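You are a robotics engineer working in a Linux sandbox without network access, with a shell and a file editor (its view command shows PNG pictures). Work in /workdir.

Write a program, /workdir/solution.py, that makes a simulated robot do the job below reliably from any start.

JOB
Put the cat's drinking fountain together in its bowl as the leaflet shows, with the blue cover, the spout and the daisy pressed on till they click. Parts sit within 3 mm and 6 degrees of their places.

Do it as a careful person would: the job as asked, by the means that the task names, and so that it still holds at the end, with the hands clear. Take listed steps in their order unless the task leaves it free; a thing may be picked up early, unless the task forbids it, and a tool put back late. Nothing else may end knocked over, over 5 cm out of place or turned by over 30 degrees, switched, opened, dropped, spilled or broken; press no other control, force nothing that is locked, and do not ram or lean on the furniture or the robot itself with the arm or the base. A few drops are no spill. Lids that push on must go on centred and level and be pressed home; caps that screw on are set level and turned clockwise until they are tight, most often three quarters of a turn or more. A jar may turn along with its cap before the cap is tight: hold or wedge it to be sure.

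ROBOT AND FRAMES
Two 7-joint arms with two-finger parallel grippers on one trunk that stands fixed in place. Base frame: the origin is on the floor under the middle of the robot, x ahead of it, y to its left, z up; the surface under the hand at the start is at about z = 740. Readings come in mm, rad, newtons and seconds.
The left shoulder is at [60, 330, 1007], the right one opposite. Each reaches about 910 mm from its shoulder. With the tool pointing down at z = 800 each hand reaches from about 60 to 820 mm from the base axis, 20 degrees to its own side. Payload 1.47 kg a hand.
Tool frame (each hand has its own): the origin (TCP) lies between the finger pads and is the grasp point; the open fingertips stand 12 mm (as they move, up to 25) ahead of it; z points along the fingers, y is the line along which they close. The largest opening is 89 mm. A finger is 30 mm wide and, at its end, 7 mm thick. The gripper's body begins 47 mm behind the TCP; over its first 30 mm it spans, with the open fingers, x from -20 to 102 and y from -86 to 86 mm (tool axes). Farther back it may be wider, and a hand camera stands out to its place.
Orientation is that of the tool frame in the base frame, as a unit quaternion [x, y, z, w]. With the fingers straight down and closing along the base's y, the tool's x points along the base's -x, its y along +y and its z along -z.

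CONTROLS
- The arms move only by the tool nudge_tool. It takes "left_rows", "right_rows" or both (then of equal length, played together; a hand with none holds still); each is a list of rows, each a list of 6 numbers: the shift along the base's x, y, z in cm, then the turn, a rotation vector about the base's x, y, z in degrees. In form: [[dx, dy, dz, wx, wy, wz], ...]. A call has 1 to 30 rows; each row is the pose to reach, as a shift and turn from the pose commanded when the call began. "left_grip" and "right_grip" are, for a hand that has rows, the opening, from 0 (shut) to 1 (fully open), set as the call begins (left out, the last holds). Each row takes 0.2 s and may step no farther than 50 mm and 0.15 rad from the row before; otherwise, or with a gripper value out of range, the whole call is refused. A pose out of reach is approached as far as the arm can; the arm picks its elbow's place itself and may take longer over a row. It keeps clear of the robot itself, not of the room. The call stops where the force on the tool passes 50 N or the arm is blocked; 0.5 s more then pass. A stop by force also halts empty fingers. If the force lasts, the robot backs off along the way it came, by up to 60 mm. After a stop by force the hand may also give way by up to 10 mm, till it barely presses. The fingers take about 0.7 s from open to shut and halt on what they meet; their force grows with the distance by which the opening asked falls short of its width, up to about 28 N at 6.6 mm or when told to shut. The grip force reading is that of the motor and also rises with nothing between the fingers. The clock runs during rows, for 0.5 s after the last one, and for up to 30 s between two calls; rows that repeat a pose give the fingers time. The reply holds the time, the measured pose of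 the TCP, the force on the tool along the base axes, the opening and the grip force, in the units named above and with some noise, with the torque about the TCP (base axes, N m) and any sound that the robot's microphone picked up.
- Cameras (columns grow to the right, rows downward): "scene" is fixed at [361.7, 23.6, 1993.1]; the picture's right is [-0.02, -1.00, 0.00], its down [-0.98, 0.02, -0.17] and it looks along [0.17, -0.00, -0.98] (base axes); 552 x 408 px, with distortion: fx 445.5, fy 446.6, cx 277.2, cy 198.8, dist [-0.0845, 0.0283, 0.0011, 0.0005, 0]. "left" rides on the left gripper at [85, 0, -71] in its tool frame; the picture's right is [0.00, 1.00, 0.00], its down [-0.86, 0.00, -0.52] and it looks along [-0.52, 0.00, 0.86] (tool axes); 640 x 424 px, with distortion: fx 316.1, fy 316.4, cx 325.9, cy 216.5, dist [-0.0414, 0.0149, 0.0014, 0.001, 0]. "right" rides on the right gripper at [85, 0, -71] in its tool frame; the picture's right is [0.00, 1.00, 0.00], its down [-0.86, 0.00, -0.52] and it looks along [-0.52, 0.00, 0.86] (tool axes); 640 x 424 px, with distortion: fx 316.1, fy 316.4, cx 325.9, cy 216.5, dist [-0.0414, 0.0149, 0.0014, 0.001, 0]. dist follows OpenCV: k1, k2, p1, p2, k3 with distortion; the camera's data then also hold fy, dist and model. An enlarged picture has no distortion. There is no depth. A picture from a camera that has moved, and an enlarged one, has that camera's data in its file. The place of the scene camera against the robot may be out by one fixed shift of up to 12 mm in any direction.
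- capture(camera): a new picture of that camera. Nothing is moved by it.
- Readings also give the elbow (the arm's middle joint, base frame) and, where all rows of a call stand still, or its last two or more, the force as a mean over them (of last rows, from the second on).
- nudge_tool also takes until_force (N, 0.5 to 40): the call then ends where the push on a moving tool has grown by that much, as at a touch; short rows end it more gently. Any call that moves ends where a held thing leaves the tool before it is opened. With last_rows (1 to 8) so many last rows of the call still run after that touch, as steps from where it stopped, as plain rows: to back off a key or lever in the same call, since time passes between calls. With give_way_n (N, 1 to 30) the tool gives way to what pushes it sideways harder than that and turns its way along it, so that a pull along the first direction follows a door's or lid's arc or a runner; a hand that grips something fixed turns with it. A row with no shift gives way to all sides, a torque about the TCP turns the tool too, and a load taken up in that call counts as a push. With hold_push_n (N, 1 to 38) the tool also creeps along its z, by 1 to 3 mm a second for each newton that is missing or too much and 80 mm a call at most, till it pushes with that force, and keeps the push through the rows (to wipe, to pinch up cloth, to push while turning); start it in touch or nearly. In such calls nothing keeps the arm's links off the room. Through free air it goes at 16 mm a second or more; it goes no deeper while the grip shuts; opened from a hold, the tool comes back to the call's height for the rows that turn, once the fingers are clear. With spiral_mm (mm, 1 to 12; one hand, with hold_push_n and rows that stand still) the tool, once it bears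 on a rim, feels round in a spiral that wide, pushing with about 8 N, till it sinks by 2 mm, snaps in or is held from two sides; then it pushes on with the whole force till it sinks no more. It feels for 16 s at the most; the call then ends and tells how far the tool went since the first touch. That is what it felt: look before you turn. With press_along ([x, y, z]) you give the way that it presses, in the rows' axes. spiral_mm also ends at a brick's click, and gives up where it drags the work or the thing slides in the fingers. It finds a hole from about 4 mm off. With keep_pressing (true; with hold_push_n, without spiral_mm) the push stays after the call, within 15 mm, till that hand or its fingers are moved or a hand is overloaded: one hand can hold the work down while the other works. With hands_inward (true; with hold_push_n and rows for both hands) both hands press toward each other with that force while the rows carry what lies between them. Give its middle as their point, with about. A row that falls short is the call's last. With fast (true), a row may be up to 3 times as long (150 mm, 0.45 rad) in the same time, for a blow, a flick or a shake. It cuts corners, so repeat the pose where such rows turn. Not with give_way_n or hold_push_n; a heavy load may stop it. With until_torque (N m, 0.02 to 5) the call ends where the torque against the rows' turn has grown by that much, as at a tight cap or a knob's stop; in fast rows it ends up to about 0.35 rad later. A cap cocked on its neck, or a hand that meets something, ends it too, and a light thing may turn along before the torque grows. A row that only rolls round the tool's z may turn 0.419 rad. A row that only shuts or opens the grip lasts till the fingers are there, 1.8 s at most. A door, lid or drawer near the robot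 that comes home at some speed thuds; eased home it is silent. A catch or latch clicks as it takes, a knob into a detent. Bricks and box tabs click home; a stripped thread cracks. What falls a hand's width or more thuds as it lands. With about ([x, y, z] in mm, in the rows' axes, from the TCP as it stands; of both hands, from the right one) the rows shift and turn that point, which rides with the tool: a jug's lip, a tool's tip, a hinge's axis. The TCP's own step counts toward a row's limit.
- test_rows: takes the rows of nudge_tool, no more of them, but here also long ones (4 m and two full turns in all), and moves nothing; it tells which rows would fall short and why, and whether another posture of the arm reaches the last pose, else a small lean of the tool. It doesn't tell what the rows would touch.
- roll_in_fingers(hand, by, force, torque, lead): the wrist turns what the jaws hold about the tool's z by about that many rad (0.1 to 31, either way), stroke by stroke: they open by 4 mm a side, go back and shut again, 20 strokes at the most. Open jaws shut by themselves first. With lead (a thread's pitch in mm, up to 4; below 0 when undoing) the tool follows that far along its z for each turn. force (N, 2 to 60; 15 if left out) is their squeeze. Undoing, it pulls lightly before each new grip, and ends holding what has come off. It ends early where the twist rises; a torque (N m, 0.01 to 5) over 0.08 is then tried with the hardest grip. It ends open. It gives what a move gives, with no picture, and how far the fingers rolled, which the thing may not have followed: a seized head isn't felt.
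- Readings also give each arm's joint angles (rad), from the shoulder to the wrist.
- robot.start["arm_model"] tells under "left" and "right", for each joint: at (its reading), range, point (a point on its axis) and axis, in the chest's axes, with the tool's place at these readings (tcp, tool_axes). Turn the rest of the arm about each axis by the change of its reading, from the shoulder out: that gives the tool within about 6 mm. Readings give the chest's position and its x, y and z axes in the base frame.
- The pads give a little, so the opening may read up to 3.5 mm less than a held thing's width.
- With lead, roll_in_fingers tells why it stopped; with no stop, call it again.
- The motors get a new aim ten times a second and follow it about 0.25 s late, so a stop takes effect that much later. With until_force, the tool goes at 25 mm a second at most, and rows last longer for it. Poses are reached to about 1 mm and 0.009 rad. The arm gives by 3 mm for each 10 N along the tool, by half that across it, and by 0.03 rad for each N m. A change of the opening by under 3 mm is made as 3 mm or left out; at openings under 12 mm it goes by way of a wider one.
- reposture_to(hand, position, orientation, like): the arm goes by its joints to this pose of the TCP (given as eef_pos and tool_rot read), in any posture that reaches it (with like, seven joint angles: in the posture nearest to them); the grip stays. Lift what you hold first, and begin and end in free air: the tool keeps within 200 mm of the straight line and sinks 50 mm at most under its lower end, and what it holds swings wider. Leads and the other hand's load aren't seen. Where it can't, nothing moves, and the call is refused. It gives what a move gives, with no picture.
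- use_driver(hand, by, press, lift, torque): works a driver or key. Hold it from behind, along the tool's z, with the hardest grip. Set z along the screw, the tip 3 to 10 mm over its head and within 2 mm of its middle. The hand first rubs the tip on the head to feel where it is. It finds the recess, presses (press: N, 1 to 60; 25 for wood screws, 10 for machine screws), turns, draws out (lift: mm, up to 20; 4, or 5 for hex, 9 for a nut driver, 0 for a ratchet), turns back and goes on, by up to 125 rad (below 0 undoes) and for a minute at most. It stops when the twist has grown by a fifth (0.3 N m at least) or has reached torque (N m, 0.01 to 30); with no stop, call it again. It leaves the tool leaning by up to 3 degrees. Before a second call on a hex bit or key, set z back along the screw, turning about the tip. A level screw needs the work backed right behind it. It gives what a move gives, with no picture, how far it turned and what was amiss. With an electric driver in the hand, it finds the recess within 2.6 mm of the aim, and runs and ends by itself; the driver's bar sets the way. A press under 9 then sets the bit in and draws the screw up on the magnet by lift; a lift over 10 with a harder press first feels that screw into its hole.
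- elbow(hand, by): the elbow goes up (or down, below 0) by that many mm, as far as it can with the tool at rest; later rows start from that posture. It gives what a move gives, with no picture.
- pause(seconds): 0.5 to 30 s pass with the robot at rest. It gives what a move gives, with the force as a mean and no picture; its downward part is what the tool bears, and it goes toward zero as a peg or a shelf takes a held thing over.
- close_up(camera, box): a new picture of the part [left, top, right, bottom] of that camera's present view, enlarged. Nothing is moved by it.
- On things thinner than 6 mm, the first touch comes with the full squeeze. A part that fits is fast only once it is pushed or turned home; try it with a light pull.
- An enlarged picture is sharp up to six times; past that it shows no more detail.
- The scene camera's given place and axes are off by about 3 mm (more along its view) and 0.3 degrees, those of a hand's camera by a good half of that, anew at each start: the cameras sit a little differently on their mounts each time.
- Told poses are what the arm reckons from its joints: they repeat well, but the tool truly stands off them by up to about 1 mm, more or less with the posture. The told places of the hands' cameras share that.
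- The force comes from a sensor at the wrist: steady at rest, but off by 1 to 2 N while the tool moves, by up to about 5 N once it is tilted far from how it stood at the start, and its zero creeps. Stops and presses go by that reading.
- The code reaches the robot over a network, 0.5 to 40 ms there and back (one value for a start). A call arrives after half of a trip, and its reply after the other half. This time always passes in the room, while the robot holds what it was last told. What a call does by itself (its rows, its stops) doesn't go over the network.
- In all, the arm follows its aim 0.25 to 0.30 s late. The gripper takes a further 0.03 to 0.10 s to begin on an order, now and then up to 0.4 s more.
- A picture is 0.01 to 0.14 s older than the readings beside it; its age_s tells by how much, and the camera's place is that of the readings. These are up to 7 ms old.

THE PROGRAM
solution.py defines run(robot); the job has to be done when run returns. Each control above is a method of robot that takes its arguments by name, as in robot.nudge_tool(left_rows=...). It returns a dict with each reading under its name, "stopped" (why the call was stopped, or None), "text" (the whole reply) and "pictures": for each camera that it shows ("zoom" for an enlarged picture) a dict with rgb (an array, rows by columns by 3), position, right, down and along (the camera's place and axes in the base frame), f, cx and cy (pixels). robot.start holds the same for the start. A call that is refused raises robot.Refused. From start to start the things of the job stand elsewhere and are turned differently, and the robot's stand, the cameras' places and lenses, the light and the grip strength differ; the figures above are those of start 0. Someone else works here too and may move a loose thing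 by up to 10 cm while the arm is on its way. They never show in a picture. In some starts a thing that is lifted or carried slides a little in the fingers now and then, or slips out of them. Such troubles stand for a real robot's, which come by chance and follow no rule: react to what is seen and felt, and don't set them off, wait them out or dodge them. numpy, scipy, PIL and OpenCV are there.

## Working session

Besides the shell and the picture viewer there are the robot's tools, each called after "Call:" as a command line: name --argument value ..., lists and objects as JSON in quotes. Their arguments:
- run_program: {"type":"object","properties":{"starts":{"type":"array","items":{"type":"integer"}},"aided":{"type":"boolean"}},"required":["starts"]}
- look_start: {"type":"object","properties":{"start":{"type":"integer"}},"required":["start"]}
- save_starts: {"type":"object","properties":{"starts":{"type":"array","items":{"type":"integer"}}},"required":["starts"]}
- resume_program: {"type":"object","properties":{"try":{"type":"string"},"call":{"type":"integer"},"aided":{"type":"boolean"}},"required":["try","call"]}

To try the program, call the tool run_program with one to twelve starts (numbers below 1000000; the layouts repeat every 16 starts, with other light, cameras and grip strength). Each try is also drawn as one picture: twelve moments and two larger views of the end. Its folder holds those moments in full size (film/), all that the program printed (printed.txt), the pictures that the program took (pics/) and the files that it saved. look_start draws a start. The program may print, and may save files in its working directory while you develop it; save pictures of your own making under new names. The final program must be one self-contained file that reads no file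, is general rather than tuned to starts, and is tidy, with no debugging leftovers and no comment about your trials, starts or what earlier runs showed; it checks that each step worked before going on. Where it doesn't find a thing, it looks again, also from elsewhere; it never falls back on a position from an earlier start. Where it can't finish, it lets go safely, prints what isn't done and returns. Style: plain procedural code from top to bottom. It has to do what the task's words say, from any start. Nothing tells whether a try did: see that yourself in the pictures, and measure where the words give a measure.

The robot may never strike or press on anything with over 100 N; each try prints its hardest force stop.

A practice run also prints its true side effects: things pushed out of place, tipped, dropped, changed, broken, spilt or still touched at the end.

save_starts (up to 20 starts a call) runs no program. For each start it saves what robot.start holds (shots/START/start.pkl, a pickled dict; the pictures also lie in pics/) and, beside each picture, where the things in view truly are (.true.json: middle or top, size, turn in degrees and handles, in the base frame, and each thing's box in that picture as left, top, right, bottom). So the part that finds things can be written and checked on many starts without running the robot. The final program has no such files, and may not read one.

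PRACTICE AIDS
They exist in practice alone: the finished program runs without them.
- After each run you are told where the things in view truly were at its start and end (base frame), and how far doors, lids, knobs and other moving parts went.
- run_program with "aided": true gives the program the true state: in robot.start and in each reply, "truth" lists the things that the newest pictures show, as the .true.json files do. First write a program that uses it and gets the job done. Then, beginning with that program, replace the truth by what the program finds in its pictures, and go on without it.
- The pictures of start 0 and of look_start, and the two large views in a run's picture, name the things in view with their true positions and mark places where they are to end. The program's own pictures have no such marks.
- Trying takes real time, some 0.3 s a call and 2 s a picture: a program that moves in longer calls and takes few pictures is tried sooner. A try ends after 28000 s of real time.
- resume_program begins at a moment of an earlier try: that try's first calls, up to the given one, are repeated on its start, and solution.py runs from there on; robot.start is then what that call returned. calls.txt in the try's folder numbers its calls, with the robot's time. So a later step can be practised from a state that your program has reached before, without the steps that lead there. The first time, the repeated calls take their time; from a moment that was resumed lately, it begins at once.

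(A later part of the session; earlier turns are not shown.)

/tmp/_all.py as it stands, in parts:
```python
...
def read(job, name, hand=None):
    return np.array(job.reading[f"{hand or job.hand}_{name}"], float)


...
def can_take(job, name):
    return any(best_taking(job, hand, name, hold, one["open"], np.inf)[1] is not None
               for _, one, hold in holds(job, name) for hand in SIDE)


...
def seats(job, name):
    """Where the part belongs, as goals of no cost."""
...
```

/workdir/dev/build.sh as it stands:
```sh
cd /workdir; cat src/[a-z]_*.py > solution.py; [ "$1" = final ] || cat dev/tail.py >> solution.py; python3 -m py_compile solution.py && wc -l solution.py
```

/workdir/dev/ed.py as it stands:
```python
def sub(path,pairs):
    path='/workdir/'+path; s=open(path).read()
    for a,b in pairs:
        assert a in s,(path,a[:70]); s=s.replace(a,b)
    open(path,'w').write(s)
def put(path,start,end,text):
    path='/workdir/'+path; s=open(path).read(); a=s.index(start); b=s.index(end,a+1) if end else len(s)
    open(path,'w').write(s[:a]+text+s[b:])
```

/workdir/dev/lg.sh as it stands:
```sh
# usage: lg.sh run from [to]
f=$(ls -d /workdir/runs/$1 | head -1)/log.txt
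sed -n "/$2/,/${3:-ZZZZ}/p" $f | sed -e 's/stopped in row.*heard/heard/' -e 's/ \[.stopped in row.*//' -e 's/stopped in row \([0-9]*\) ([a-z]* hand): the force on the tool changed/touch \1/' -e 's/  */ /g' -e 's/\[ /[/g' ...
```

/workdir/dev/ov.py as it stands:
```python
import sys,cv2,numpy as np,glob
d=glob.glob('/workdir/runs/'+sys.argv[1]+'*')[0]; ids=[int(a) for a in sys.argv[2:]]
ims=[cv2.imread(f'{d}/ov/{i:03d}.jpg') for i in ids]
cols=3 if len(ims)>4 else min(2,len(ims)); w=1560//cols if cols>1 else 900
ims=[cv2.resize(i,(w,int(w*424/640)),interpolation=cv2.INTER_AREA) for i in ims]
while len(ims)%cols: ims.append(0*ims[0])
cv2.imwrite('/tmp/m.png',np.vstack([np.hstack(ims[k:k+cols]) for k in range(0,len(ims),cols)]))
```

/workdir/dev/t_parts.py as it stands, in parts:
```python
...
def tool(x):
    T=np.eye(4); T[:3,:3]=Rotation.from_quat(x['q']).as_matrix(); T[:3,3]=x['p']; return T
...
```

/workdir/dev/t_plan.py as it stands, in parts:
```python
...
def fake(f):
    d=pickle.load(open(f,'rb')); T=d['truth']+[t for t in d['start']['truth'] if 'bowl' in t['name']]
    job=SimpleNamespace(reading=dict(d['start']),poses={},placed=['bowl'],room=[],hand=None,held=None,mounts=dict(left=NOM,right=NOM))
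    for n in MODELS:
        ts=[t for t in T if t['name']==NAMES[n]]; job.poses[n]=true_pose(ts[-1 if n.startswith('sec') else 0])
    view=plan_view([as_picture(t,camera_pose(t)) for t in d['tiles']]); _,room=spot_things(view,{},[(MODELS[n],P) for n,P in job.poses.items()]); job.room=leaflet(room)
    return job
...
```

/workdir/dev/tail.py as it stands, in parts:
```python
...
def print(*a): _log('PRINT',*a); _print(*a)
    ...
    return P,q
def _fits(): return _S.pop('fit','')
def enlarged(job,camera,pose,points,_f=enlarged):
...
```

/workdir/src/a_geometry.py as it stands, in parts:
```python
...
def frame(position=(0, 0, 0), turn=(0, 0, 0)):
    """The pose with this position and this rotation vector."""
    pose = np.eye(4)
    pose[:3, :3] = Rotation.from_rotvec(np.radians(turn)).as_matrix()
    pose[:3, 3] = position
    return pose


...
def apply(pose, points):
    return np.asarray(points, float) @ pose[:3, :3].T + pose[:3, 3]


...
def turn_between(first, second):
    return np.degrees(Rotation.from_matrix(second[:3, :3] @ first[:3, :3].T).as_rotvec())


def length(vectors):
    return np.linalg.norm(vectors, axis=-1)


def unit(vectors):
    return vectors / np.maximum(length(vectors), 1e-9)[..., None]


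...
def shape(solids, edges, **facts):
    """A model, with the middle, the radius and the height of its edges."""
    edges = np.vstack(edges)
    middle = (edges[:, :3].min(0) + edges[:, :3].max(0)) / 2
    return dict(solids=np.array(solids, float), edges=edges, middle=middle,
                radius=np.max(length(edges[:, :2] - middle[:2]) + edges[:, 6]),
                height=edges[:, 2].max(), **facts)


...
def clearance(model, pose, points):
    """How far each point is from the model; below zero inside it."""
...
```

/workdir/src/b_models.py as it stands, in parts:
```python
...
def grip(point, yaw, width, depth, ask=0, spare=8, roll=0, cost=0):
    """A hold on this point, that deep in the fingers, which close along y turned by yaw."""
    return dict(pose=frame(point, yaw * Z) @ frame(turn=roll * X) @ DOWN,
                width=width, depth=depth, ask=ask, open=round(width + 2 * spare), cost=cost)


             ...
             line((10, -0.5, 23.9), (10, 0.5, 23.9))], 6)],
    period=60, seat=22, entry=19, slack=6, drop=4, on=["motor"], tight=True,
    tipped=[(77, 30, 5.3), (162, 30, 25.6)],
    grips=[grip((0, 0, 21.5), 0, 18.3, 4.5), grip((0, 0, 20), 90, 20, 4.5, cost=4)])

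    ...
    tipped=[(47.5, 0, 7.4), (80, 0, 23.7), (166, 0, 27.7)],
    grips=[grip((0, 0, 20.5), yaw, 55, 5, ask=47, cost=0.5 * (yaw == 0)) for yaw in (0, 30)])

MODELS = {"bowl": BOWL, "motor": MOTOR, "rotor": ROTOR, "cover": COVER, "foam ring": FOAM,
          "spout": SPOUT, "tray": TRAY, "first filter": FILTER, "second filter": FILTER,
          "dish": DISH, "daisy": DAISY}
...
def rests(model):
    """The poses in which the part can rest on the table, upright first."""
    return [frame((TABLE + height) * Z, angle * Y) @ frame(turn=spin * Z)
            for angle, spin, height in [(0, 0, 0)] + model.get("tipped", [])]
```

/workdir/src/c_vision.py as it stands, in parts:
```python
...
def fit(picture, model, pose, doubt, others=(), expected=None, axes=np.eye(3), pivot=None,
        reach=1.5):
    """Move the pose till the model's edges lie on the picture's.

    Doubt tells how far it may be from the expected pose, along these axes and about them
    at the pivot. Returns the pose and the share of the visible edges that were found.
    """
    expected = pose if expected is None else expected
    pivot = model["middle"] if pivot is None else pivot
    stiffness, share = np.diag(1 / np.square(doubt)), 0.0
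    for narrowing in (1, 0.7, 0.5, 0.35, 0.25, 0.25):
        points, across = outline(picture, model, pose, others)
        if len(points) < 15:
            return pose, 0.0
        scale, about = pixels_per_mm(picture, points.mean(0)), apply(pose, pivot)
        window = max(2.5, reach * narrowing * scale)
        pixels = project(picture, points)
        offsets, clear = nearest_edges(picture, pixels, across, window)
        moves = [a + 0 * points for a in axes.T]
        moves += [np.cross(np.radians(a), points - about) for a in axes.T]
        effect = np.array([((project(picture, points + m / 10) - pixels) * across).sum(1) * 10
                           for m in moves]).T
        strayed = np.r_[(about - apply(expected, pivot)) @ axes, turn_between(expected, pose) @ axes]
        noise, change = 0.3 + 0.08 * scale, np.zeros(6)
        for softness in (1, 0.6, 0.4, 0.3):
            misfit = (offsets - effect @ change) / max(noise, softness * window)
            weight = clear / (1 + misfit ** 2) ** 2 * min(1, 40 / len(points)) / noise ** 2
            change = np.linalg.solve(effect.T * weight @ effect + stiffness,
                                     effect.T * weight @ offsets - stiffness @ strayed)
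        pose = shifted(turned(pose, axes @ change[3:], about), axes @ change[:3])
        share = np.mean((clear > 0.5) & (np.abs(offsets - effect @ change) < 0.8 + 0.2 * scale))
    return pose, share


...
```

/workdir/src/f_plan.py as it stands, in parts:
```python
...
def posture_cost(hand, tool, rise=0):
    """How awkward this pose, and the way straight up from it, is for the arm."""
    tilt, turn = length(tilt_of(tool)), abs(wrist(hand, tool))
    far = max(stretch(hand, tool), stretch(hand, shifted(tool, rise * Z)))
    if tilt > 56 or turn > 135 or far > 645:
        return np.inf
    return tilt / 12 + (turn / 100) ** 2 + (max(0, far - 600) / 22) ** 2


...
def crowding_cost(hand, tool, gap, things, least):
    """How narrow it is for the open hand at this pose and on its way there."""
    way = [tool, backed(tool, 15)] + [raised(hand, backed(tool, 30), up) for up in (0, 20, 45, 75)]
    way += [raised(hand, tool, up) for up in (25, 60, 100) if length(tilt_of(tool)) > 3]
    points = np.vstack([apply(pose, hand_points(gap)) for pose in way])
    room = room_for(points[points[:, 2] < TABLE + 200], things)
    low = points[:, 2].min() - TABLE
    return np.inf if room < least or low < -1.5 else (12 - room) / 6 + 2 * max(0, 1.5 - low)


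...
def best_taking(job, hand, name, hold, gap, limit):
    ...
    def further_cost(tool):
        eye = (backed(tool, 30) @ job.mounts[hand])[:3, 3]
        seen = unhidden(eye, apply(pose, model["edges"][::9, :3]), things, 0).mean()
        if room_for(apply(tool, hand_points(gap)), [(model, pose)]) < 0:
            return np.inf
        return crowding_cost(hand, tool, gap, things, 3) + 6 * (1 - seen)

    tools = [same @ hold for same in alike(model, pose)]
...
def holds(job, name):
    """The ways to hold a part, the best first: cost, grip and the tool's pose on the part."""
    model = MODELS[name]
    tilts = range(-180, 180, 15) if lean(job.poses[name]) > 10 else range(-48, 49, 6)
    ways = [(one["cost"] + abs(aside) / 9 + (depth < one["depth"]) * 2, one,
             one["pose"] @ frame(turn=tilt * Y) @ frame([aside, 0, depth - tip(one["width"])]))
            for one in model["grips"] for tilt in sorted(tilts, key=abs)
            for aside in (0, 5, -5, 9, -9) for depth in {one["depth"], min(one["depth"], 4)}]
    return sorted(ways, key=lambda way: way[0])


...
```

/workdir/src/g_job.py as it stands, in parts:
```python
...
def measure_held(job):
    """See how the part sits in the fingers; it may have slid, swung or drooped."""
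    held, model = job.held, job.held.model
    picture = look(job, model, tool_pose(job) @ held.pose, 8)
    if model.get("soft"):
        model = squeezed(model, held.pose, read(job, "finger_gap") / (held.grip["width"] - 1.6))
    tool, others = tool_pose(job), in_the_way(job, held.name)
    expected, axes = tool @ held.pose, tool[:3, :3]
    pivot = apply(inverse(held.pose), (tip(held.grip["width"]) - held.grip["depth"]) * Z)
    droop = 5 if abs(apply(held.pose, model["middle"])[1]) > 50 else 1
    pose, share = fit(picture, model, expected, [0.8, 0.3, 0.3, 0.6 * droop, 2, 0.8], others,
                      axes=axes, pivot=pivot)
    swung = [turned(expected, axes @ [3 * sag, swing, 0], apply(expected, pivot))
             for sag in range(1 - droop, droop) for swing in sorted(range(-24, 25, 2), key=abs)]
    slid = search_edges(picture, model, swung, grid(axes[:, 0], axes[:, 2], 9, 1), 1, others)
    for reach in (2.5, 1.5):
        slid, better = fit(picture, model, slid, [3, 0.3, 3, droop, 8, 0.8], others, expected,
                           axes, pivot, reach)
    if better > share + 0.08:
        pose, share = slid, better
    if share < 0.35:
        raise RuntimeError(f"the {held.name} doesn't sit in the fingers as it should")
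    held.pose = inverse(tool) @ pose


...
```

```bash
cd /workdir; cat > /tmp/e.py <<'E'
exec(open('/workdir/dev/ed.py').read())
sub('src/f_plan.py',[("far > 645","far > 646"),
("    return tilt / 12 + (turn / 100) ** 2 + (max(0, far - 600) / 22) ** 2\n","    return tilt / 12 + (turn / 100) ** 2 + (max(0, far - 600) / 22) ** 2 + max(0, far - 640) / 3\n"),
("    return np.inf if room < least or low < -1.5 else (12 - room) / 6 + 2 * max(0, 1.5 - low)\n",
 "    if room < least or low < -1.5:\n        return np.inf\n    return (12 - room) / 6 + max(0, 3 * least - room) + 2 * max(0, 1.5 - low)\n"),
("gap, things, 3) + 6","gap, things, 2) + 6"),("gap, things, 3)\n","gap, things, 2)\n"),
("range(-48, 49, 6)","range(-48, 49, 4)"),
])
E
python3 /tmp/e.py && sh dev/build.sh && (OMP_NUM_THREADS=1 python3 dev/t_plan.py 0 2 > /tmp/p0.txt 2>&1 &  OMP_NUM_THREADS=1 python3 dev/t_plan.py 1 2 > /tmp/p1.txt 2>&1; wait); cat /tmp/p0.txt /tmp/p1.txt
```

```text
1568 solution.py
t0 30s [912.   10.5] mot:l0 rot:l0 cov:r0 foa:r0 spo:r0 tra:l4 fir:l0 sec:r0 dis:r22 dai:r32g1[far637]
t2 60s [ 860. -171.] mot:r0 rot:l24 cov:l16[far638][room5] foa:l0 spo:r0 tra:l0g4>l0 fir:l0g1 sec:r0 dis:r22 dai:r0g1
t4 33s [901. 153.] mot:l0 rot:l0 cov:l0 foa:l0 spo:l0 tra:l0 fir:l0 sec:r4 dis:r22g1 dai:l0g1
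t6 41s [894. -86.] mot:l4 rot:r0 cov:l0 foa:r24[far639][room6] spo:r0 tra:l0 fir:l0 sec:r0g1 dis:r22 dai:r0g1
t10 49s [899. 139.] mot:l0 rot:l0 cov:l28 foa:l0 spo:l20 tra:l0 fir:l0g1 sec:l4[far639] dis:r22g1 dai:l0g1
t12 36s [881.   89.5] mot:l16[far640] rot:l0 cov:l12 foa:l0 spo:l8 tra:l0 fir:l0 sec:l0 dis:r22 dai:l0g1
t14 40s [879.   78.5] mot:l0 rot:l0 cov:r0 foa:l0 spo:r4 tra:l4 fir:l0 sec:r0 dis:r22 dai:l24g1
t8 55s [935.  10.] mot:l8 rot:r0 cov:l8 foa:r0 spo:r4 tra:l8 fir:r0 sec:r4 dis:(daisy)r24[far642][room3]>r22 dai:l16g1
t1 39s [865. -83.] mot:l0 rot:l0 cov:r24 foa:l0 spo:r12 tra:l0 fir:r0 sec:r0 dis:r22 dai:l0g1
t3 42s [867. -72.] mot:l8 rot:r0 cov:r0 foa:r0 spo:r0 tra:l16 fir:l4 sec:r0 dis:r22 dai:r8g1[far641][room3]
t5 35s [895.  132.5] mot:l0g1 rot:l8 cov:l0 foa:l0 spo:l0 tra:l0 fir:r4 sec:r20g1 dis:r22g1 dai:l0g1
t7 36s [884.   65.5] mot:l0 rot:l0 cov:l0 foa:r0 spo:r12 tra:l0 fir:l0 sec:r0 dis:r22 dai:r24g1
t11 37s [908.   -6.5] mot:l0 rot:l0 cov:r0 foa:l0 spo:r0 tra:l0 fir:l0 sec:r0 dis:r22 dai:l8g1[far642][room5]
t13 49s [854.  -97.5] mot:r0 rot:l32 cov:r0 foa:r12[room6] spo:r0 tra:l4 fir:r0 sec:r0g1 dis:r22 dai:r0g1
t15 58s [867.   41.5] mot:l0 rot:r4 cov:l12 foa:r12[far645][room5] spo:r0 tra:l0 fir:l0g1 sec:l0 dis:r22g1 dai:r0g1
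t9 40s [891.  -37.5] mot:l0 rot:l0 cov:l0 foa:r20 spo:r4 tra:l8 fir:l0 sec:r0 dis:r22 dai:l0g1
```

Call:
run_program --starts '[8,15,3,6,11,13,9,10]' --aided true

```text
start 8: the program ran to its end; ended at 924 s after 482 calls; force stops 0; side effects: none; picture: runs/023_start8/film.png
truly, at the start (base frame, mm): cordless pump motor middle [622.0, 360.0, 756.0], turned -98.0 degrees; pump rotor middle [525.0, -115.0, 753.0], turned -63.0 degrees; foam ring middle [543.0, -199.0, 749.0], turned 171.0 degrees; filter tray middle [795.0, 262.0, 753.0], turned 93.0 degrees; carbon filter middle [457.0, 39.0, 752.0], turned -180.0 degrees; carbon filter middle [461.0, -357.0, 752.0], turned -167.0 degrees; drinking dish middle [710.0, -440.0, 748.0], turned -121.0 degrees; rotor cover middle [591.0, 194.0, 753.0], turned -27.0 degrees; riser spout middle [721.0, -191.0, 779.0], turned -60.0 degrees; plastic daisy middle [824.0, -59.0, 754.0], turned -113.0 degrees; fountain bowl middle [680.0, -50.0, 785.0], turned -90.0 degrees
truly, at the end (base frame, mm): cordless pump motor middle [679.0, -50.0, 764.0], turned -90.0 degrees; pump rotor middle [679.0, -50.0, 775.0], turned -30.0 degrees; foam ring middle [680.0, -51.0, 787.0], turned 157.0 degrees; filter tray middle [679.0, -50.0, 813.0], turned 91.0 degrees; carbon filter middle [678.0, -8.0, 815.0], turned 91.0 degrees; carbon filter middle [680.0, -92.0, 815.0], turned -89.0 degrees; drinking dish middle [679.0, -50.0, 838.0], turned -89.0 degrees; rotor cover middle [679.0, -50.0, 792.0], turned -41.0 degrees; riser spout middle [679.0, -50.0, 832.0], turned -73.0 degrees; plastic daisy middle [679.0, -50.0, 875.0], turned -146.0 degrees
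The fountain is together.

start 15: the program ran to its end; ended at 867 s after 459 calls; force stops 0; side effects: none; picture: runs/023_start15/film.png
truly, at the start (base frame, mm): cordless pump motor middle [523.0, 152.0, 756.0], turned -141.0 degrees; pump rotor middle [749.0, -143.0, 753.0], turned 159.0 degrees; foam ring middle [781.0, -38.0, 749.0], turned -107.0 degrees; filter tray middle [731.0, 337.0, 753.0], turned -160.0 degrees; carbon filter middle [458.0, 295.0, 752.0], turned 16.0 degrees; carbon filter middle [437.0, 5.0, 752.0], turned -174.0 degrees; drinking dish middle [696.0, -445.0, 748.0], turned 49.0 degrees; rotor cover middle [777.0, 83.0, 753.0], turned 71.0 degrees; riser spout middle [656.0, -188.0, 779.0], turned -103.0 degrees; plastic daisy middle [542.0, -232.0, 754.0], turned -24.0 degrees; fountain bowl middle [630.0, 0.0, 785.0], turned -90.0 degrees
truly, at the end (base frame, mm): cordless pump motor middle [629.0, 0.0, 764.0], turned -90.0 degrees; filter tray middle [629.0, 0.0, 813.0], turned -90.0 degrees; carbon filter middle [630.0, -43.0, 815.0], turned -90.0 degrees; carbon filter middle [629.0, 42.0, 815.0], turned 90.0 degrees; drinking dish middle [629.0, -1.0, 838.0], turned 79.0 degrees; rotor cover middle [629.0, 0.0, 792.0], turned 41.0 degrees; riser spout middle [629.0, 0.0, 832.0], turned -102.0 degrees; plastic daisy middle [629.0, 0.0, 875.0], turned -30.0 degrees
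The fountain is together.

start 3: the program ran to its end; ended at 901 s after 484 calls; force stops 0; side effects: none; picture: runs/023_start3/film.png
truly, at the start (base frame, mm): cordless pump motor middle [724.0, 83.0, 756.0], turned 92.0 degrees; pump rotor middle [582.0, 83.0, 753.0], turned -11.0 degrees; foam ring middle [451.0, 99.0, 749.0], turned -78.0 degrees; filter tray middle [846.0, 248.0, 753.0], turned -95.0 degrees; carbon filter middle [498.0, 232.0, 752.0], turned 93.0 degrees; carbon filter middle [387.0, -248.0, 752.0], turned -104.0 degrees; drinking dish middle [740.0, -508.0, 748.0], turned 83.0 degrees; rotor cover middle [473.0, -122.0, 753.0], turned -15.0 degrees; riser spout middle [657.0, -228.0, 779.0], turned -115.0 degrees; plastic daisy middle [774.0, -64.0, 754.0], turned 112.0 degrees; fountain bowl middle [630.0, -100.0, 785.0], turned -90.0 degrees
truly, at the end (base frame, mm): cordless pump motor middle [629.0, -100.0, 764.0], turned 91.0 degrees; pump rotor middle [630.0, -99.0, 775.0], turned -30.0 degrees; foam ring middle [629.0, -100.0, 787.0], turned -104.0 degrees; filter tray middle [630.0, -99.0, 813.0], turned -90.0 degrees; carbon filter middle [629.0, -57.0, 815.0], turned 90.0 degrees; carbon filter middle [630.0, -142.0, 815.0], turned -90.0 degrees; drinking dish middle [629.0, -99.0, 838.0], turned 127.0 degrees; rotor cover middle [629.0, -100.0, 792.0], turned -29.0 degrees; riser spout middle [629.0, -100.0, 832.0], turned -40.0 degrees; plastic daisy middle [629.0, -100.0, 875.0], turned 90.0 degrees
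Setback: the motor is no longer where it was.
The fountain is together.

start 6: the program ran to its end; ended at 866 s after 475 calls; force stops 0; side effects: none; picture: runs/023_start6/film.png
truly, at the start (base frame, mm): cordless pump motor middle [721.0, 116.0, 756.0], turned 43.0 degrees; pump rotor middle [546.0, 85.0, 753.0], turned -147.0 degrees; foam ring middle [811.0, -45.0, 749.0], turned -117.0 degrees; filter tray middle [768.0, 337.0, 753.0], turned 115.0 degrees; carbon filter middle [433.0, -10.0, 752.0], turned 173.0 degrees; carbon filter middle [527.0, -347.0, 752.0], turned -28.0 degrees; drinking dish middle [745.0, -379.0, 748.0], turned 61.0 degrees; rotor cover middle [476.0, 342.0, 753.0], turned -38.0 degrees; riser spout middle [594.0, -195.0, 779.0], turned -65.0 degrees; plastic daisy middle [464.0, -206.0, 754.0], turned 109.0 degrees; fountain bowl middle [630.0, -50.0, 785.0], turned -90.0 degrees
truly, at the end (base frame, mm): cordless pump motor middle [629.0, -50.0, 764.0], turned 90.0 degrees; pump rotor middle [629.0, -50.0, 775.0], turned -148.0 degrees; foam ring middle [630.0, -49.0, 787.0], turned -115.0 degrees; filter tray middle [630.0, -50.0, 813.0], turned 90.0 degrees; carbon filter middle [629.0, -92.0, 815.0], turned -90.0 degrees; carbon filter middle [630.0, -8.0, 815.0], turned 90.0 degrees; drinking dish middle [630.0, -50.0, 838.0], turned 91.0 degrees; rotor cover middle [629.0, -50.0, 792.0], turned -66.0 degrees; riser spout middle [629.0, -50.0, 832.0], turned -49.0 degrees; plastic daisy middle [629.0, -50.0, 875.0], turned 90.0 degrees
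Setback: the cover is no longer where it was.
The fountain is together.

start 11: the program ran to its end; ended at 884 s after 489 calls; force stops 0; side effects: none; picture: runs/023_start11/film.png
truly, at the start (base frame, mm): cordless pump motor middle [534.0, -140.0, 756.0], turned 12.0 degrees; pump rotor middle [669.0, 163.0, 753.0], turned 146.0 degrees; foam ring middle [442.0, 38.0, 749.0], turned 179.0 degrees; filter tray middle [743.0, 326.0, 753.0], turned 96.0 degrees; carbon filter middle [534.0, 424.0, 752.0], turned -50.0 degrees; carbon filter middle [522.0, -313.0, 752.0], turned -115.0 degrees; drinking dish middle [865.0, -377.0, 748.0], turned 172.0 degrees; rotor cover middle [543.0, 130.0, 753.0], turned 174.0 degrees; riser spout middle [684.0, -168.0, 779.0], turned -110.0 degrees; plastic daisy middle [770.0, 88.0, 754.0], turned 169.0 degrees; fountain bowl middle [630.0, 0.0, 785.0], turned -90.0 degrees
truly, at the end (base frame, mm): cordless pump motor middle [629.0, -1.0, 764.0], turned 90.0 degrees; pump rotor middle [629.0, -1.0, 775.0], turned 91.0 degrees; foam ring middle [630.0, -2.0, 787.0], turned 149.0 degrees; filter tray middle [629.0, -1.0, 813.0], turned 91.0 degrees; carbon filter middle [628.0, 41.0, 815.0], turned 91.0 degrees; drinking dish middle [629.0, -2.0, 838.0], turned 173.0 degrees; rotor cover middle [629.0, -1.0, 792.0], turned 113.0 degrees; riser spout middle [629.0, -1.0, 832.0], turned -80.0 degrees; plastic daisy middle [629.0, -1.0, 875.0], turned -153.0 degrees
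Setback: the second filter is no longer where it was.
The fountain is together.

start 13: the program ran to its end; ended at 909 s after 478 calls; force stops 0; side effects: none; picture: runs/023_start13/film.png
truly, at the start (base frame, mm): cordless pump motor middle [388.0, 91.0, 756.0], turned -67.0 degrees; pump rotor middle [808.0, 3.0, 753.0], turned 138.0 degrees; foam ring middle [796.0, -140.0, 749.0], turned 32.0 degrees; filter tray middle [733.0, 253.0, 753.0], turned 176.0 degrees; carbon filter middle [558.0, 143.0, 752.0], turned -6.0 degrees; carbon filter middle [437.0, -350.0, 752.0], turned 7.0 degrees; drinking dish middle [693.0, -440.0, 748.0], turned 36.0 degrees; rotor cover middle [477.0, 4.0, 753.0], turned 48.0 degrees; riser spout middle [655.0, -224.0, 779.0], turned -77.0 degrees; plastic daisy middle [557.0, -249.0, 754.0], turned 40.0 degrees; fountain bowl middle [630.0, -100.0, 785.0], turned -90.0 degrees
truly, at the end (base frame, mm): cordless pump motor middle [630.0, -100.0, 764.0], turned -90.0 degrees; pump rotor middle [629.0, -99.0, 775.0], turned 136.0 degrees; foam ring middle [630.0, -100.0, 787.0], turned 45.0 degrees; filter tray middle [630.0, -100.0, 813.0], turned -91.0 degrees; carbon filter middle [629.0, -141.0, 815.0], turned -91.0 degrees; carbon filter middle [632.0, -57.0, 815.0], turned 89.0 degrees; drinking dish middle [630.0, -100.0, 838.0], turned 79.0 degrees; rotor cover middle [630.0, -100.0, 792.0], turned 23.0 degrees; riser spout middle [630.0, -100.0, 832.0], turned -2.0 degrees; plastic daisy middle [630.0, -100.0, 875.0], turned 29.0 degrees
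Setback: the cover is no longer where it was.
The fountain is together.

start 9: the program ran to its end; ended at 955 s after 504 calls; force stops 0; side effects: none; picture: runs/023_start9/film.png
truly, at the start (base frame, mm): cordless pump motor middle [716.0, 192.0, 756.0], turned -54.0 degrees; pump rotor middle [481.0, 356.0, 753.0], turned 164.0 degrees; foam ring middle [823.0, -106.0, 749.0], turned -103.0 degrees; filter tray middle [808.0, 339.0, 753.0], turned 83.0 degrees; carbon filter middle [440.0, 69.0, 752.0], turned 169.0 degrees; carbon filter middle [490.0, -274.0, 752.0], turned -50.0 degrees; drinking dish middle [733.0, -278.0, 748.0], turned 78.0 degrees; rotor cover middle [486.0, 217.0, 753.0], turned 37.0 degrees; riser spout middle [638.0, -131.0, 779.0], turned -66.0 degrees; plastic daisy middle [565.0, -91.0, 754.0], turned 177.0 degrees; fountain bowl middle [630.0, 50.0, 785.0], turned -90.0 degrees
truly, at the end (base frame, mm): cordless pump motor middle [629.0, 50.0, 764.0], turned -90.0 degrees; pump rotor middle [630.0, 50.0, 775.0], turned 151.0 degrees; filter tray middle [629.0, 49.0, 813.0], turned 90.0 degrees; carbon filter middle [629.0, 92.0, 815.0], turned 90.0 degrees; carbon filter middle [630.0, 7.0, 815.0], turned -90.0 degrees; drinking dish middle [629.0, 50.0, 838.0], turned 100.0 degrees; rotor cover middle [629.0, 50.0, 792.0], turned 23.0 degrees; riser spout middle [629.0, 50.0, 832.0], turned -66.0 degrees; plastic daisy middle [629.0, 50.0, 875.0], turned -90.0 degrees
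Setback: the tray slipped out of the fingers.
Setback: the dish slipped out of the fingers.
The fountain is together.

start 10: the program ran to its end; ended at 829 s after 451 calls; force stops 0; side effects: none; picture: runs/023_start10/film.png
truly, at the start (base frame, mm): cordless pump motor middle [364.0, 338.0, 756.0], turned 150.0 degrees; pump rotor middle [460.0, 135.0, 753.0], turned -130.0 degrees; foam ring middle [477.0, 46.0, 749.0], turned 62.0 degrees; filter tray middle [732.0, 398.0, 753.0], turned 36.0 degrees; carbon filter middle [512.0, 387.0, 752.0], turned 30.0 degrees; carbon filter middle [443.0, -281.0, 752.0], turned -170.0 degrees; drinking dish middle [695.0, -283.0, 748.0], turned -167.0 degrees; rotor cover middle [842.0, 82.0, 753.0], turned -58.0 degrees; riser spout middle [767.0, 3.0, 779.0], turned -96.0 degrees; plastic daisy middle [578.0, -86.0, 754.0], turned -166.0 degrees; fountain bowl middle [630.0, 100.0, 785.0], turned -90.0 degrees
truly, at the end (base frame, mm): cordless pump motor middle [630.0, 99.0, 764.0], turned 90.0 degrees; pump rotor middle [630.0, 99.0, 775.0], turned -149.0 degrees; foam ring middle [631.0, 98.0, 787.0], turned 92.0 degrees; filter tray middle [631.0, 100.0, 813.0], turned 91.0 degrees; carbon filter middle [631.0, 57.0, 815.0], turned -90.0 degrees; carbon filter middle [631.0, 141.0, 815.0], turned 91.0 degrees; drinking dish middle [630.0, 98.0, 838.0], turned -122.0 degrees; rotor cover middle [630.0, 99.0, 792.0], turned -57.0 degrees; plastic daisy middle [630.0, 99.0, 875.0], turned -149.0 degrees
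The fountain is together.
```

```bash
cd /workdir; cat > dev/stat.py <<'E'
import sys,glob,re
import numpy as np
from collections import defaultdict
low=defaultdict(list); q=defaultdict(list); pr=defaultdict(list); td=defaultdict(list); qh=defaultdict(list)
for pat in sys.argv[1:]:
  for d in sorted(glob.glob(f'/workdir/runs/{pat}*')):
    part=None; seq=[]; lastF=0; tag=d.split('/')[-1]
    for l in open(d+'/log.txt'):
        m=re.search(r'PART (.*) call',l)
        if m: part=m[1]
        m=re.search(r'lowered to (\S+)',l)
        if m: seq.append(float(m[1]))
        m=re.search(r'eased (\w+) (\S+)',l)
        if m:
            low[part].append('/'.join('%.1f'%s for s in seq)+('' if abs(seq[-1]-float(m[2]))<0.2 else '>'+m[2])+('' if m[1]=='True' else 'FAIL')); seq=[]
        if 'PART' in l: seq=[]
        m=re.search(r'F \[(\S+), (\S+), (\S+)\].*snap',l)
        if m: pr[part].append(float(m[3]))
        m=re.search(r'measure (\D+?) .*#(\d+) q (\S+) n (\d+) (None|\[)',l)
        if m and (float(m[3])<0.62): q[m[1]].append(f'{tag[4:]}#{m[2]}:{m[3]}/{m[4]}({part[:3]})')
        m=re.findall(r'#(\d+) q (\S+)',l) if '  held' in l else None
        if m and max(float(x[1]) for x in m[-3:])<0.62: qh[part].append(f'{tag[4:]}#{m[-1][0]}:{max(float(x[1]) for x in m[-3:])}')
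        m=re.search(r'held .*moved \[(.*?)\] \[(.*?)\]',l)
        if m:
            a=np.array(m[1].split(),float); b=np.array(m[2].split(),float)
            if np.abs(a).max()>2 or np.abs(b).max()>3: td[part].append(f'{tag[4:]}@{l.split()[0]}:{a}{b}')
for t,D in (('LOWER',low),('SNAP',pr),('WEAK',q),('WEAKHELD',qh),('SLID',td)):
    print(t)
    for k,v in D.items(): print('  ',k,' '.join(map(str,v)))
E
python3 dev/stat.py 022 023; sh dev/lg.sh 023_start9 "PART tray" END | grep -B4 -A3 "slipped"
```

```text
LOWER
   motor -0.9 -0.3 -1.0 0.6 0.4 0.4 0.1 0.7 0.9 0.4 0.1 -0.6
   rotor 14.5>2.2 2.6 1.5 2.8 14.1>1.2 13.3>0.2 2.4 3.0 1.8 1.4 2.0 14.2>3.4
   cover 2.0 2.7/4.3>2.1 2.0 1.8 1.6 2.4 1.5 2.0 1.8 1.7 1.4 2.0
   foam ring -0.3 0.2 -1.0 -0.6 -1.7 -0.1 -0.4 -2.0 0.2 -0.3 -0.4 -0.1
   spout 1.9 11.6>2.2 1.7 1.7 1.5 2.2 1.4 1.7 1.7 2.4 1.6 1.4
   tray 0.5 0.3 0.1 0.2 0.0 0.3 0.6 0.4 0.1 0.0 -0.4 0.4
   first filter 1.2 1.8 0.9 1.3 0.8 2.2 0.6 1.8 1.3 0.8 1.3 1.3
   second filter 2.2 1.0 1.1 1.6 1.0 1.4 1.2 0.8 1.3 1.6 0.6 1.1
   dish 5.1/0.2 0.9 1.0 0.0 1.4 0.4 0.3 0.2 -0.1 0.7 0.2 -0.1
   daisy -0.2/1.2 1.0 0.0/1.6 1.0 8.9>1.8 0.9 1.0 1.9 0.8 1.6 1.0
SNAP
   cover 19.5 18.6 27.5 24.2 26.0 18.1 21.3 18.7 14.2 23.4 24.2 24.2
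   spout 18.2 23.6 16.6 12.5 22.0 23.6 27.7 20.4 16.7 21.3 25.0 12.8
   daisy 20.8 29.2 25.4 25.5 17.1 26.5 21.0 18.0 29.0 19.6 28.8
WEAK
WEAKHELD
SLID
   rotor start0@169:[-0.4  0.1 -3.1][ 0.1  0.1 -0.3] start11@131:[-2.  -0.   3.1][0.2 2.9 0.2] start9@122:[-2. -0.  3.][-0.   1.8  0.1] start9@128:[ 0.7  0.  -2.7][-0.  -0.4 -0.3]
   tray start0@508:[-0.8 -0.   2.5][-0.1 -3.  -0.1] start9@463:[-0.9 -0.1  3.2][-0.3 -3.9 -0.4]
   motor start2@62:[-0.6 -0.   5.8][ 0.1  1.2 -0.1] start9@63:[-0.2  0.2  6.9][-0.2  1.2  0.3]
   second filter start3@645:[-0.8 -0.   3.5][-0.2 -2.5 -0.4] start6@647:[-1.  -0.2  5.7][ 0.1 -3.4 -0. ]
   foam ring start6@344:[-0.6  0.1  2.1][-0.  -0.5 -0.1]
   daisy start9@908:[-0.3  0.1 -0.2][-0.2 -0.3  3.5]
 400 plan 1.8s tray left final grip 0 [773.8 343.5 770.3] beta -8 tilt 8 far 605 -> [629.7 49.9 800 ]
 410 measure tray #81 q 1.00 n 694 [809.1 339 740.1] yaw 82.9 lean 0.1 moved [-0.1 -0.2 0.1] | true d [1.1 -0 ] z 740.0 yaw 83.0 tilt 0
 418 took tray gap 2.8 in hand [30.7 -0 34.9]
 418 reply [774.3, 343.6, 834.2] F [0.4, 0.0, 0.7] gap 0.0 he held thing left the tool; the commanded p []
 420 PRINT Setback: the tray slipped out of the fingers.
 420 PART tray call 252 real 415
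 428 survey 9s {'tray': ([808.0, 339.0], 0), 'first filter': ([480.0, 61.0], 0), 'second filter': ([461.0, -245.0], 0), 'dish': ([733.0, -281.0], 0), 'daisy': ([565.
 428 plan 1.8s tray left final grip 0 [772.7 343.7 770.6] beta -8 tilt 8 far 604 -> [629.7 49.9 800 ]
--
 704 measure dish #132 q 0.78 n 399 [733.9 -276.7 740.3] yaw -0.0 lean 0.0 moved [-0.6 0.4 0.3] | true d [0.9 1.3] z 740.0 yaw 78.0 tilt 0
 712 took dish gap 4.4 in hand [0.1 -82.3 64.2]
 719 held #133 q 0.76 n 340 #134 q 0.74 n 337 #135 q 0.74 n 337 moved [1.3 0.4 0.2] [-0.3 0.1 0.6] gap 4.4 | true d [0.9 0.9] z 891.0 yaw 78.0 tilt 0
 719 reply [689.4, -259.5, 929.9] F [-0.4, 0.0, 0.4] gap 0.0 the held thing left the tool; the commanded []
 723 PRINT Setback: the dish slipped out of the fingers.
 723 PART dish call 402 real 725
 728 survey 9s {'dish': ([715.0, -198.0], 0), 'daisy': ([565.0, -92.0], 0)} [array([898 , -34.5, 740 ])]
 728 plan 69.0s dish right final grip 0 [714.9 -298.4 769.4] beta -3 tilt 22 far 582 -> [629.4 51.4 830 ]
```

```bash
cd /workdir; for r in 023_start9 023_start11 022_start0 023_start8; do sh dev/lg.sh $r "PART rotor" "PART cover" | grep -E "held|lowered|eased|measure motor|took"; echo; done
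```

```text
 110 took rotor gap 18.4 in hand [-0.1 -0 41.4]
 116 held #21 q 0.78 n 153 #22 q 0.89 n 153 #23 q 0.77 n 153 moved [0 0 -0.2] [-0 0.6 0.3] gap 18.4 | true d [0.2 -0.6] z 848.0 yaw 164.0 tilt 0
 122 held #24 q 0.89 n 153 #25 q 0.97 n 146 #26 q 0.97 n 146 moved [-2 -0 3.] [-0 1.8 0.1] gap 18.4 | true d [-2.3 1.6] z 847.0 yaw 151.0 tilt 1
 123 measure motor #27 q 0.93 n 387 [630.2 49.7 748 ] yaw -89.5 lean 0.0 moved [-0.4 -0.2 0 ] | true d [0.2 -0.3] z 748.0 yaw -90.0 tilt 0
 128 held #28 q 0.76 n 148 #29 q 0.99 n 147 #30 q 1.00 n 146 moved [0.7 0 -2.7] [-0 -0.4 -0.3] gap 18.4 | true d [-2 0.8] z 792.0 yaw 151.0 tilt 2
 130 measure motor #31 q 0.80 n 239 [630.3 49.7 748 ] yaw -89.2 lean 0.0 moved [0.1 -0 -0 ] | true d [0.3 -0.3] z 748.0 yaw -90.0 tilt 0
 137 lowered to 14.2 off [-0.2 -0 ] F [-0.5 0 0.5]
 137 reply [631.4, 48.7, 806.9] F [0.2, 0.0, 0.7] gap 18.4 t sank and bears again, or is held from two ['the left tool went since the first touch: [-1.9, 0.5, -11.0]
 142 eased True 3.4
 149 measure motor #32 q 0.87 n 335 [630.2 49 748.1] yaw -89.7 lean 0.0 moved [-0.1 -0.7 0.1] | true d [0.2 -1 ] z 748.0 yaw -90.0 tilt 0

 120 took rotor gap 18.4 in hand [-0.3 0 42.6]
 126 held #22 q 0.87 n 148 #23 q 0.96 n 148 #24 q 0.95 n 148 moved [0.4 0 -0.9] [-0.2 -0.6 0 ] gap 18.4 | true d [0.1 0.3] z 848.0 yaw 146.0 tilt 0
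 131 held #25 q 0.84 n 148 #26 q 0.99 n 148 #27 q 0.97 n 149 moved [-2 -0 3.1] [0.2 2.9 0.2] gap 18.4 | true d [-1.8 1.3] z 847.0 yaw 90.0 tilt 1
 132 measure motor #28 q 0.91 n 388 [630.4 -0.6 748.1] yaw -89.5 lean 0.0 moved [-0.1 -0.5 0.1] | true d [0.4 -0.6] z 748.0 yaw 90.0 tilt 0
 138 held #29 q 0.97 n 148 #30 q 1.00 n 148 #31 q 1.00 n 148 moved [0 -0 0.] [-0 0.1 0 ] gap 18.4 | true d [-1.7 1 ] z 790.0 yaw 91.0 tilt 2
 139 measure motor #32 q 0.83 n 239 [630.4 -0.4 748.1] yaw -89.1 lean 0.0 moved [0 0.2 0.1] | true d [0.4 -0.4] z 748.0 yaw 90.0 tilt 0
 146 lowered to 13.3 off [-1 -0.] F [0 0 0.3]
 146 reply [631.2, -1.5, 806.9] F [-0.3, -0.4, 0.5] gap 18.4 t sank and bears again, or is held from two ['the left tool went since the first touch: [-2.2, 0.4, -13.
 151 eased True 0.2
 159 measure motor #33 q 0.90 n 330 [630 -1.6 748 ] yaw -89.9 lean 0.0 moved [-0.4 -1.2 0 ] | true d [1 -0.6] z 748.0 yaw 90.0 tilt 0

 164 took rotor gap 18.3 in hand [0.6 -0 42.5]
 169 held #25 q 0.77 n 150 #26 q 0.96 n 148 moved [-0.4 0.1 -3.1] [0.1 0.1 -0.3] gap 18.3 | true d [0.5 -0.1] z 851.0 yaw -178.0 tilt 0
 180 lowered to 0.0 off [-0.2 -1.1] F [-0.1 -0.1 0.7]
 202 took rotor gap 18.3 in hand [0.2 -0 43.2]
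 208 held #29 q 0.92 n 148 #30 q 0.81 n 148 moved [-0.3 0.1 -0.2] [-0 0.8 -0 ] gap 18.3 | true d [-0.1 -0.6] z 848.0 yaw -165.0 tilt 0
 213 held #31 q 0.73 n 149 #32 q 1.00 n 148 moved [-0.3 0 -1.2] [-0.2 0.5 0 ] gap 18.3 | true d [-0.8 0.1] z 850.0 yaw -150.0 tilt 1
 215 measure motor #33 q 0.87 n 392 [631.4 -0.8 748 ] yaw -90.1 lean 0.0 moved [0.8 0.4 -0 ] | true d [1.4 -0.8] z 748.0 yaw 90.0 tilt 0
 223 held #34 q 0.99 n 148 #35 q 0.99 n 148 moved [0.1 -0 -0 ] [0.2 -0 -0 ] gap 18.3 | true d [0 0.3] z 788.0 yaw -150.0 tilt 1
 224 measure motor #36 q 0.84 n 230 [631.3 -0.3 748 ] yaw -89.5 lean 0.0 moved [-0.1 0.5 -0 ] | true d [1.3 -0.3] z 748.0 yaw 90.0 tilt 0
 231 lowered to 14.5 off [0.1 -0.2] F [-0.2 -0.5 0.1]
 231 reply [632.3, -0.4, 806.0] F [-0.2, -0.4, 0.7] gap 18.3 t sank and bears again, or is held from two ['the left tool went since the first touch: [-0.1, 1.0, -12.
 234 eased True 2.2
 241 measure motor #37 q 0.79 n 330 [632.2 -0.5 748 ] yaw -89.8 lean 0.0 moved [0.9 -0.3 -0 ] | true d [1.2 -0.5] z 748.0 yaw 90.0 tilt 0

 144 took rotor gap 18.5 in hand [0.1 -0 42.7]
 150 held #22 q 0.82 n 153 #23 q 0.93 n 153 #24 q 0.82 n 153 moved [-0.2 0.2 -0.2] [-0.2 0.6 -0.5] gap 18.5 | true d [0.7 -0.8] z 848.0 yaw -63.0 tilt 0
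 154 held #25 q 0.98 n 153 #26 q 0.97 n 154 #27 q 0.98 n 153 moved [0 0.2 0.1] [-0.3 -0.5 -0 ] gap 18.5 | true d [0.8 -0.8] z 847.0 yaw -30.0 tilt 1
 155 measure motor #28 q 0.88 n 391 [680.7 -49.9 748 ] yaw -89.9 lean 0.0 moved [-0.5 -0 0 ] | true d [0.7 0.1] z 748.0 yaw -90.0 tilt 0
 163 held #29 q 0.99 n 153 #30 q 0.99 n 153 #31 q 0.99 n 154 moved [-0 -0.1 -0 ] [0.2 -0.2 0 ] gap 18.5 | true d [0.8 -0.1] z 788.0 yaw -29.0 tilt 0
 164 measure motor #32 q 0.91 n 234 [680.9 -49.9 748.1] yaw -90.4 lean 0.0 moved [0.2 -0 0.1] | true d [0.9 0.1] z 748.0 yaw -90.0 tilt 0
 172 lowered to 2.0 off [0 0.3] F [-0.2 -0.1 0.3]
 172 eased True 2.0
 180 measure motor #33 q 0.79 n 334 [680.8 -49.8 748 ] yaw -90.2 lean 0.0 moved [-0 0.1 -0 ] | true d [0.8 0.2] z 748.0 yaw -90.0 tilt 0
```

```bash
cd /workdir; python3 dev/ov.py 023_start9 21 24 26 28 30 31
```

```text
(no output)
```

View /tmp/m.png

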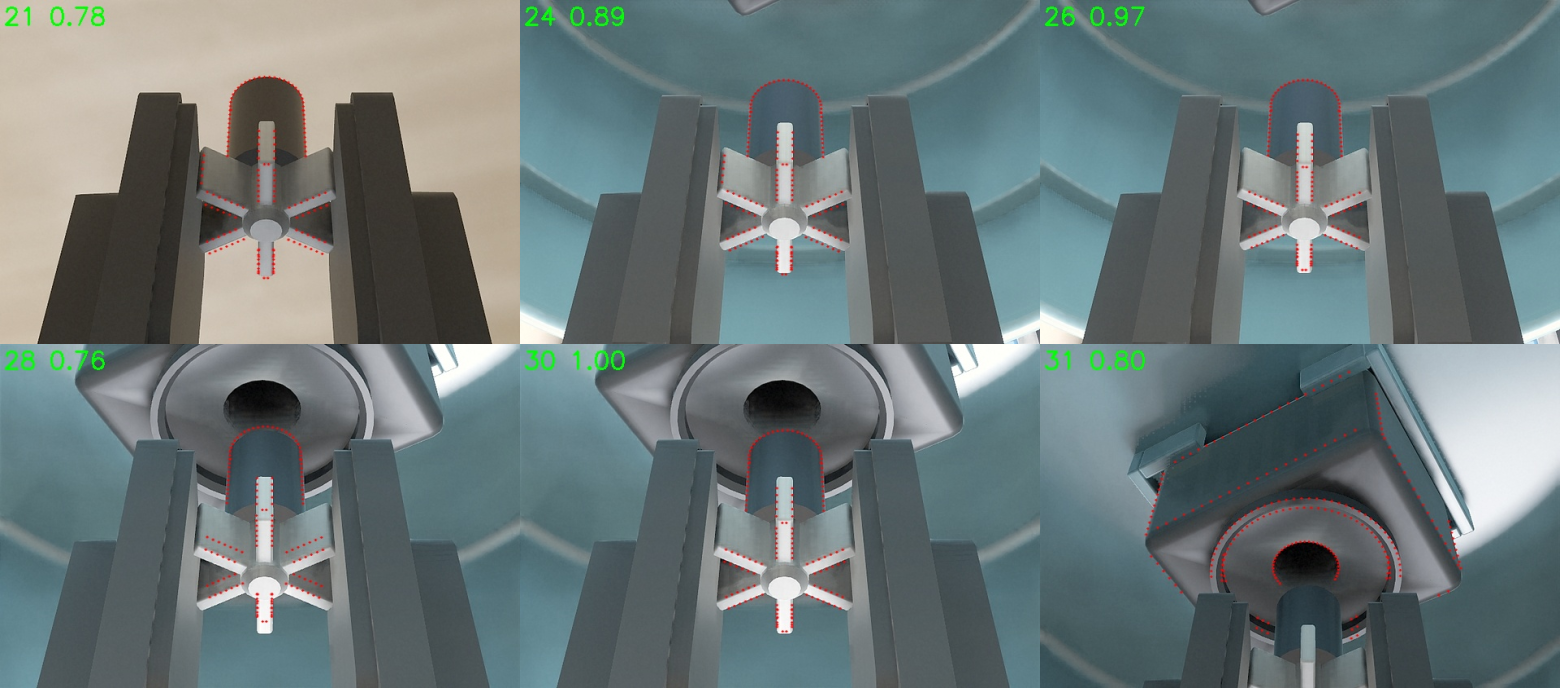

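```bash
cd /workdir; cp -r src /tmp/src_023; mkdir -p keep; cat src/[a-z]_*.py > keep/solution_023.py; cat > /tmp/e.py <<'E'
exec(open('/workdir/dev/ed.py').read())
sub('src/c_vision.py',[
('''    at the pivot. Returns the pose and the share of the visible edges that were found.
''','''    at the pivot. Blur may make the thing look a little larger or smaller than it is.
    Returns the pose and the share of the visible edges that were found.
'''),
("np.diag(1 / np.square(doubt)), 0.0","np.diag(1 / np.square([*doubt, 0.2])), 0.0"),
('''        moves += [np.cross(np.radians(a), points - about) for a in axes.T]
''','''        moves += [np.cross(np.radians(a), points - about) for a in axes.T]
        moves += [(points - apply(pose, model["middle"])) / model["size"]]
'''),
('''        strayed = np.r_[(about - apply(expected, pivot)) @ axes, turn_between(expected, pose) @ axes]
        noise, change = 0.3 + 0.08 * scale, np.zeros(6)
''','''        strayed = np.r_[(about - apply(expected, pivot)) @ axes,
                        turn_between(expected, pose) @ axes, 0]
        noise, change = 0.3 + 0.08 * scale, np.zeros(7)
'''),
("axes @ change[3:], about)","axes @ change[3:6], about)"),
])
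sub('src/a_geometry.py',[
('''    """A model, with the middle, the radius and the height of its edges."""''','''    """A model, with the middle of its edges, their reach from it, and their radius and height."""'''),
('''                radius=np.max(''','''                size=np.max(length(edges[:, :3] - middle) + edges[:, 6]),
                radius=np.max('''),
])
sub('src/g_job.py',[
('''    expected, axes = tool @ held.pose, tool[:3, :3]
''','''    expected, across = tool @ held.pose, tool[:3, 1]
    level = unit(np.cross(Z, across))
    axes = np.array([level, across, np.cross(level, across)]).T
'''),
("[0.8, 0.3, 0.3, 0.6 * droop, 2, 0.8]","[0.8, 0.3, 0.5, 0.6 * droop, 2, 0.8]"),
("[3, 0.3, 3, droop, 8, 0.8]","[1.2, 0.3, 4, droop, 8, 0.8]"),
])
sub('src/b_models.py',[
("entry=19, slack=6, drop=4,","entry=19, slack=9.5, drop=7,"),
("grip((0, 0, 21.5), 0, 18.3, 4.5), grip((0, 0, 20), 90, 20, 4.5, cost=4)","grip((0, 0, 21), 0, 18.3, 7), grip((0, 0, 20), 90, 20, 6, cost=4)"),
("yaw, 55, 5, ask=47","yaw, 55, 9, ask=47"),
])
sub('dev/tail.py',[("def _fits():",'''_look=look
def look(job,model,pose,margin):
    p=_look(job,model,pose,margin)
    if _os.environ.get('REC',_S.get('rec')) and job.held:
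        _pickle.dump(dict(job={k:v for k,v in vars(job).items() if k not in('robot','lenses','reading')},reading={k:v for k,v in job.reading.items() if k not in('pictures','truth')},truth=_S['truth'],held=model is job.held.model,
            jpg=cv2.imencode('.png',np.uint8(p['rgb']))[1],f=p['f'],middle=p['middle'],pose=p['pose']),open(f"rec{_S['n']:03d}.pkl",'wb'))
    return p
def _fits():''')])
E
python3 /tmp/e.py && sh dev/build.sh; cat > dev/t_bowl.py <<'E'
import sys,time
args=sys.argv[1:]; sys.argv=sys.argv[:1]
exec(open('/workdir/dev/t_plan.py').read())
rng=np.random.default_rng(0); f=sorted(glob.glob('runs/01[34]*/data.pkl'))[0]
base=fake(f)
for name in args:
    job=SimpleNamespace(**vars(base)); job.poses=dict(base.poses); job.placed=['bowl']
    for n in list(MODELS)[1:]:
        if n==name: break
        job.poses[n]=seats(job,n)[0][1]; job.placed.append(n)
    m=MODELS[name]; out=''; t=time.time()
    while len(out)<14:
        R=rests(m); rest=R[rng.integers(0 if name in('motor','cover','foam ring') else 1,2)]
        P=frame([630,0,8.2]+rng.uniform(-70,70,3)*[1,1,0],rng.uniform(0,360)*Z)@rest
        pts=apply(P,m['edges'][:,:3])
        if min(clearance(MODELS[n],job.poses[n],pts[pts[:,2]>749.5]).min() for n in job.placed)<(8 if name=='spout' else 3) or length(apply(P,m['middle'])[:2]-[630,0])>70: continue
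        job.poses[name]=P; out+='+' if can_take(job,name) else '-'
    print(name,out,'%.0fs'%(time.time()-t),flush=True)
E
(OMP_NUM_THREADS=1 timeout 500 python3 dev/t_bowl.py motor rotor cover > /tmp/p0.txt 2>&1 &  OMP_NUM_THREADS=1 timeout 500 python3 dev/t_bowl.py spout > /tmp/p1.txt 2>&1; wait); cat /tmp/p0.txt /tmp/p1.txt
```

```text
1581 solution.py
motor --+----------- 81s
```

```bash
cd /workdir; sed -i 's/pts\[pts\[:,2\]>749.5\]/pts[pts[:,2]>753]/; s/(8 if name==.spout. else 3)/1/' dev/t_bowl.py; (OMP_NUM_THREADS=1 timeout 550 python3 dev/t_bowl.py rotor cover > /tmp/p0.txt 2>&1 &  OMP_NUM_THREADS=1 timeout 550 python3 dev/t_bowl.py spout > /tmp/p1.txt 2>&1; wait); cat /tmp/p0.txt /tmp/p1.txt
```

```text
rotor -------------- 45s
cover -+----+--+---- 212s
spout -------------- 111s
```

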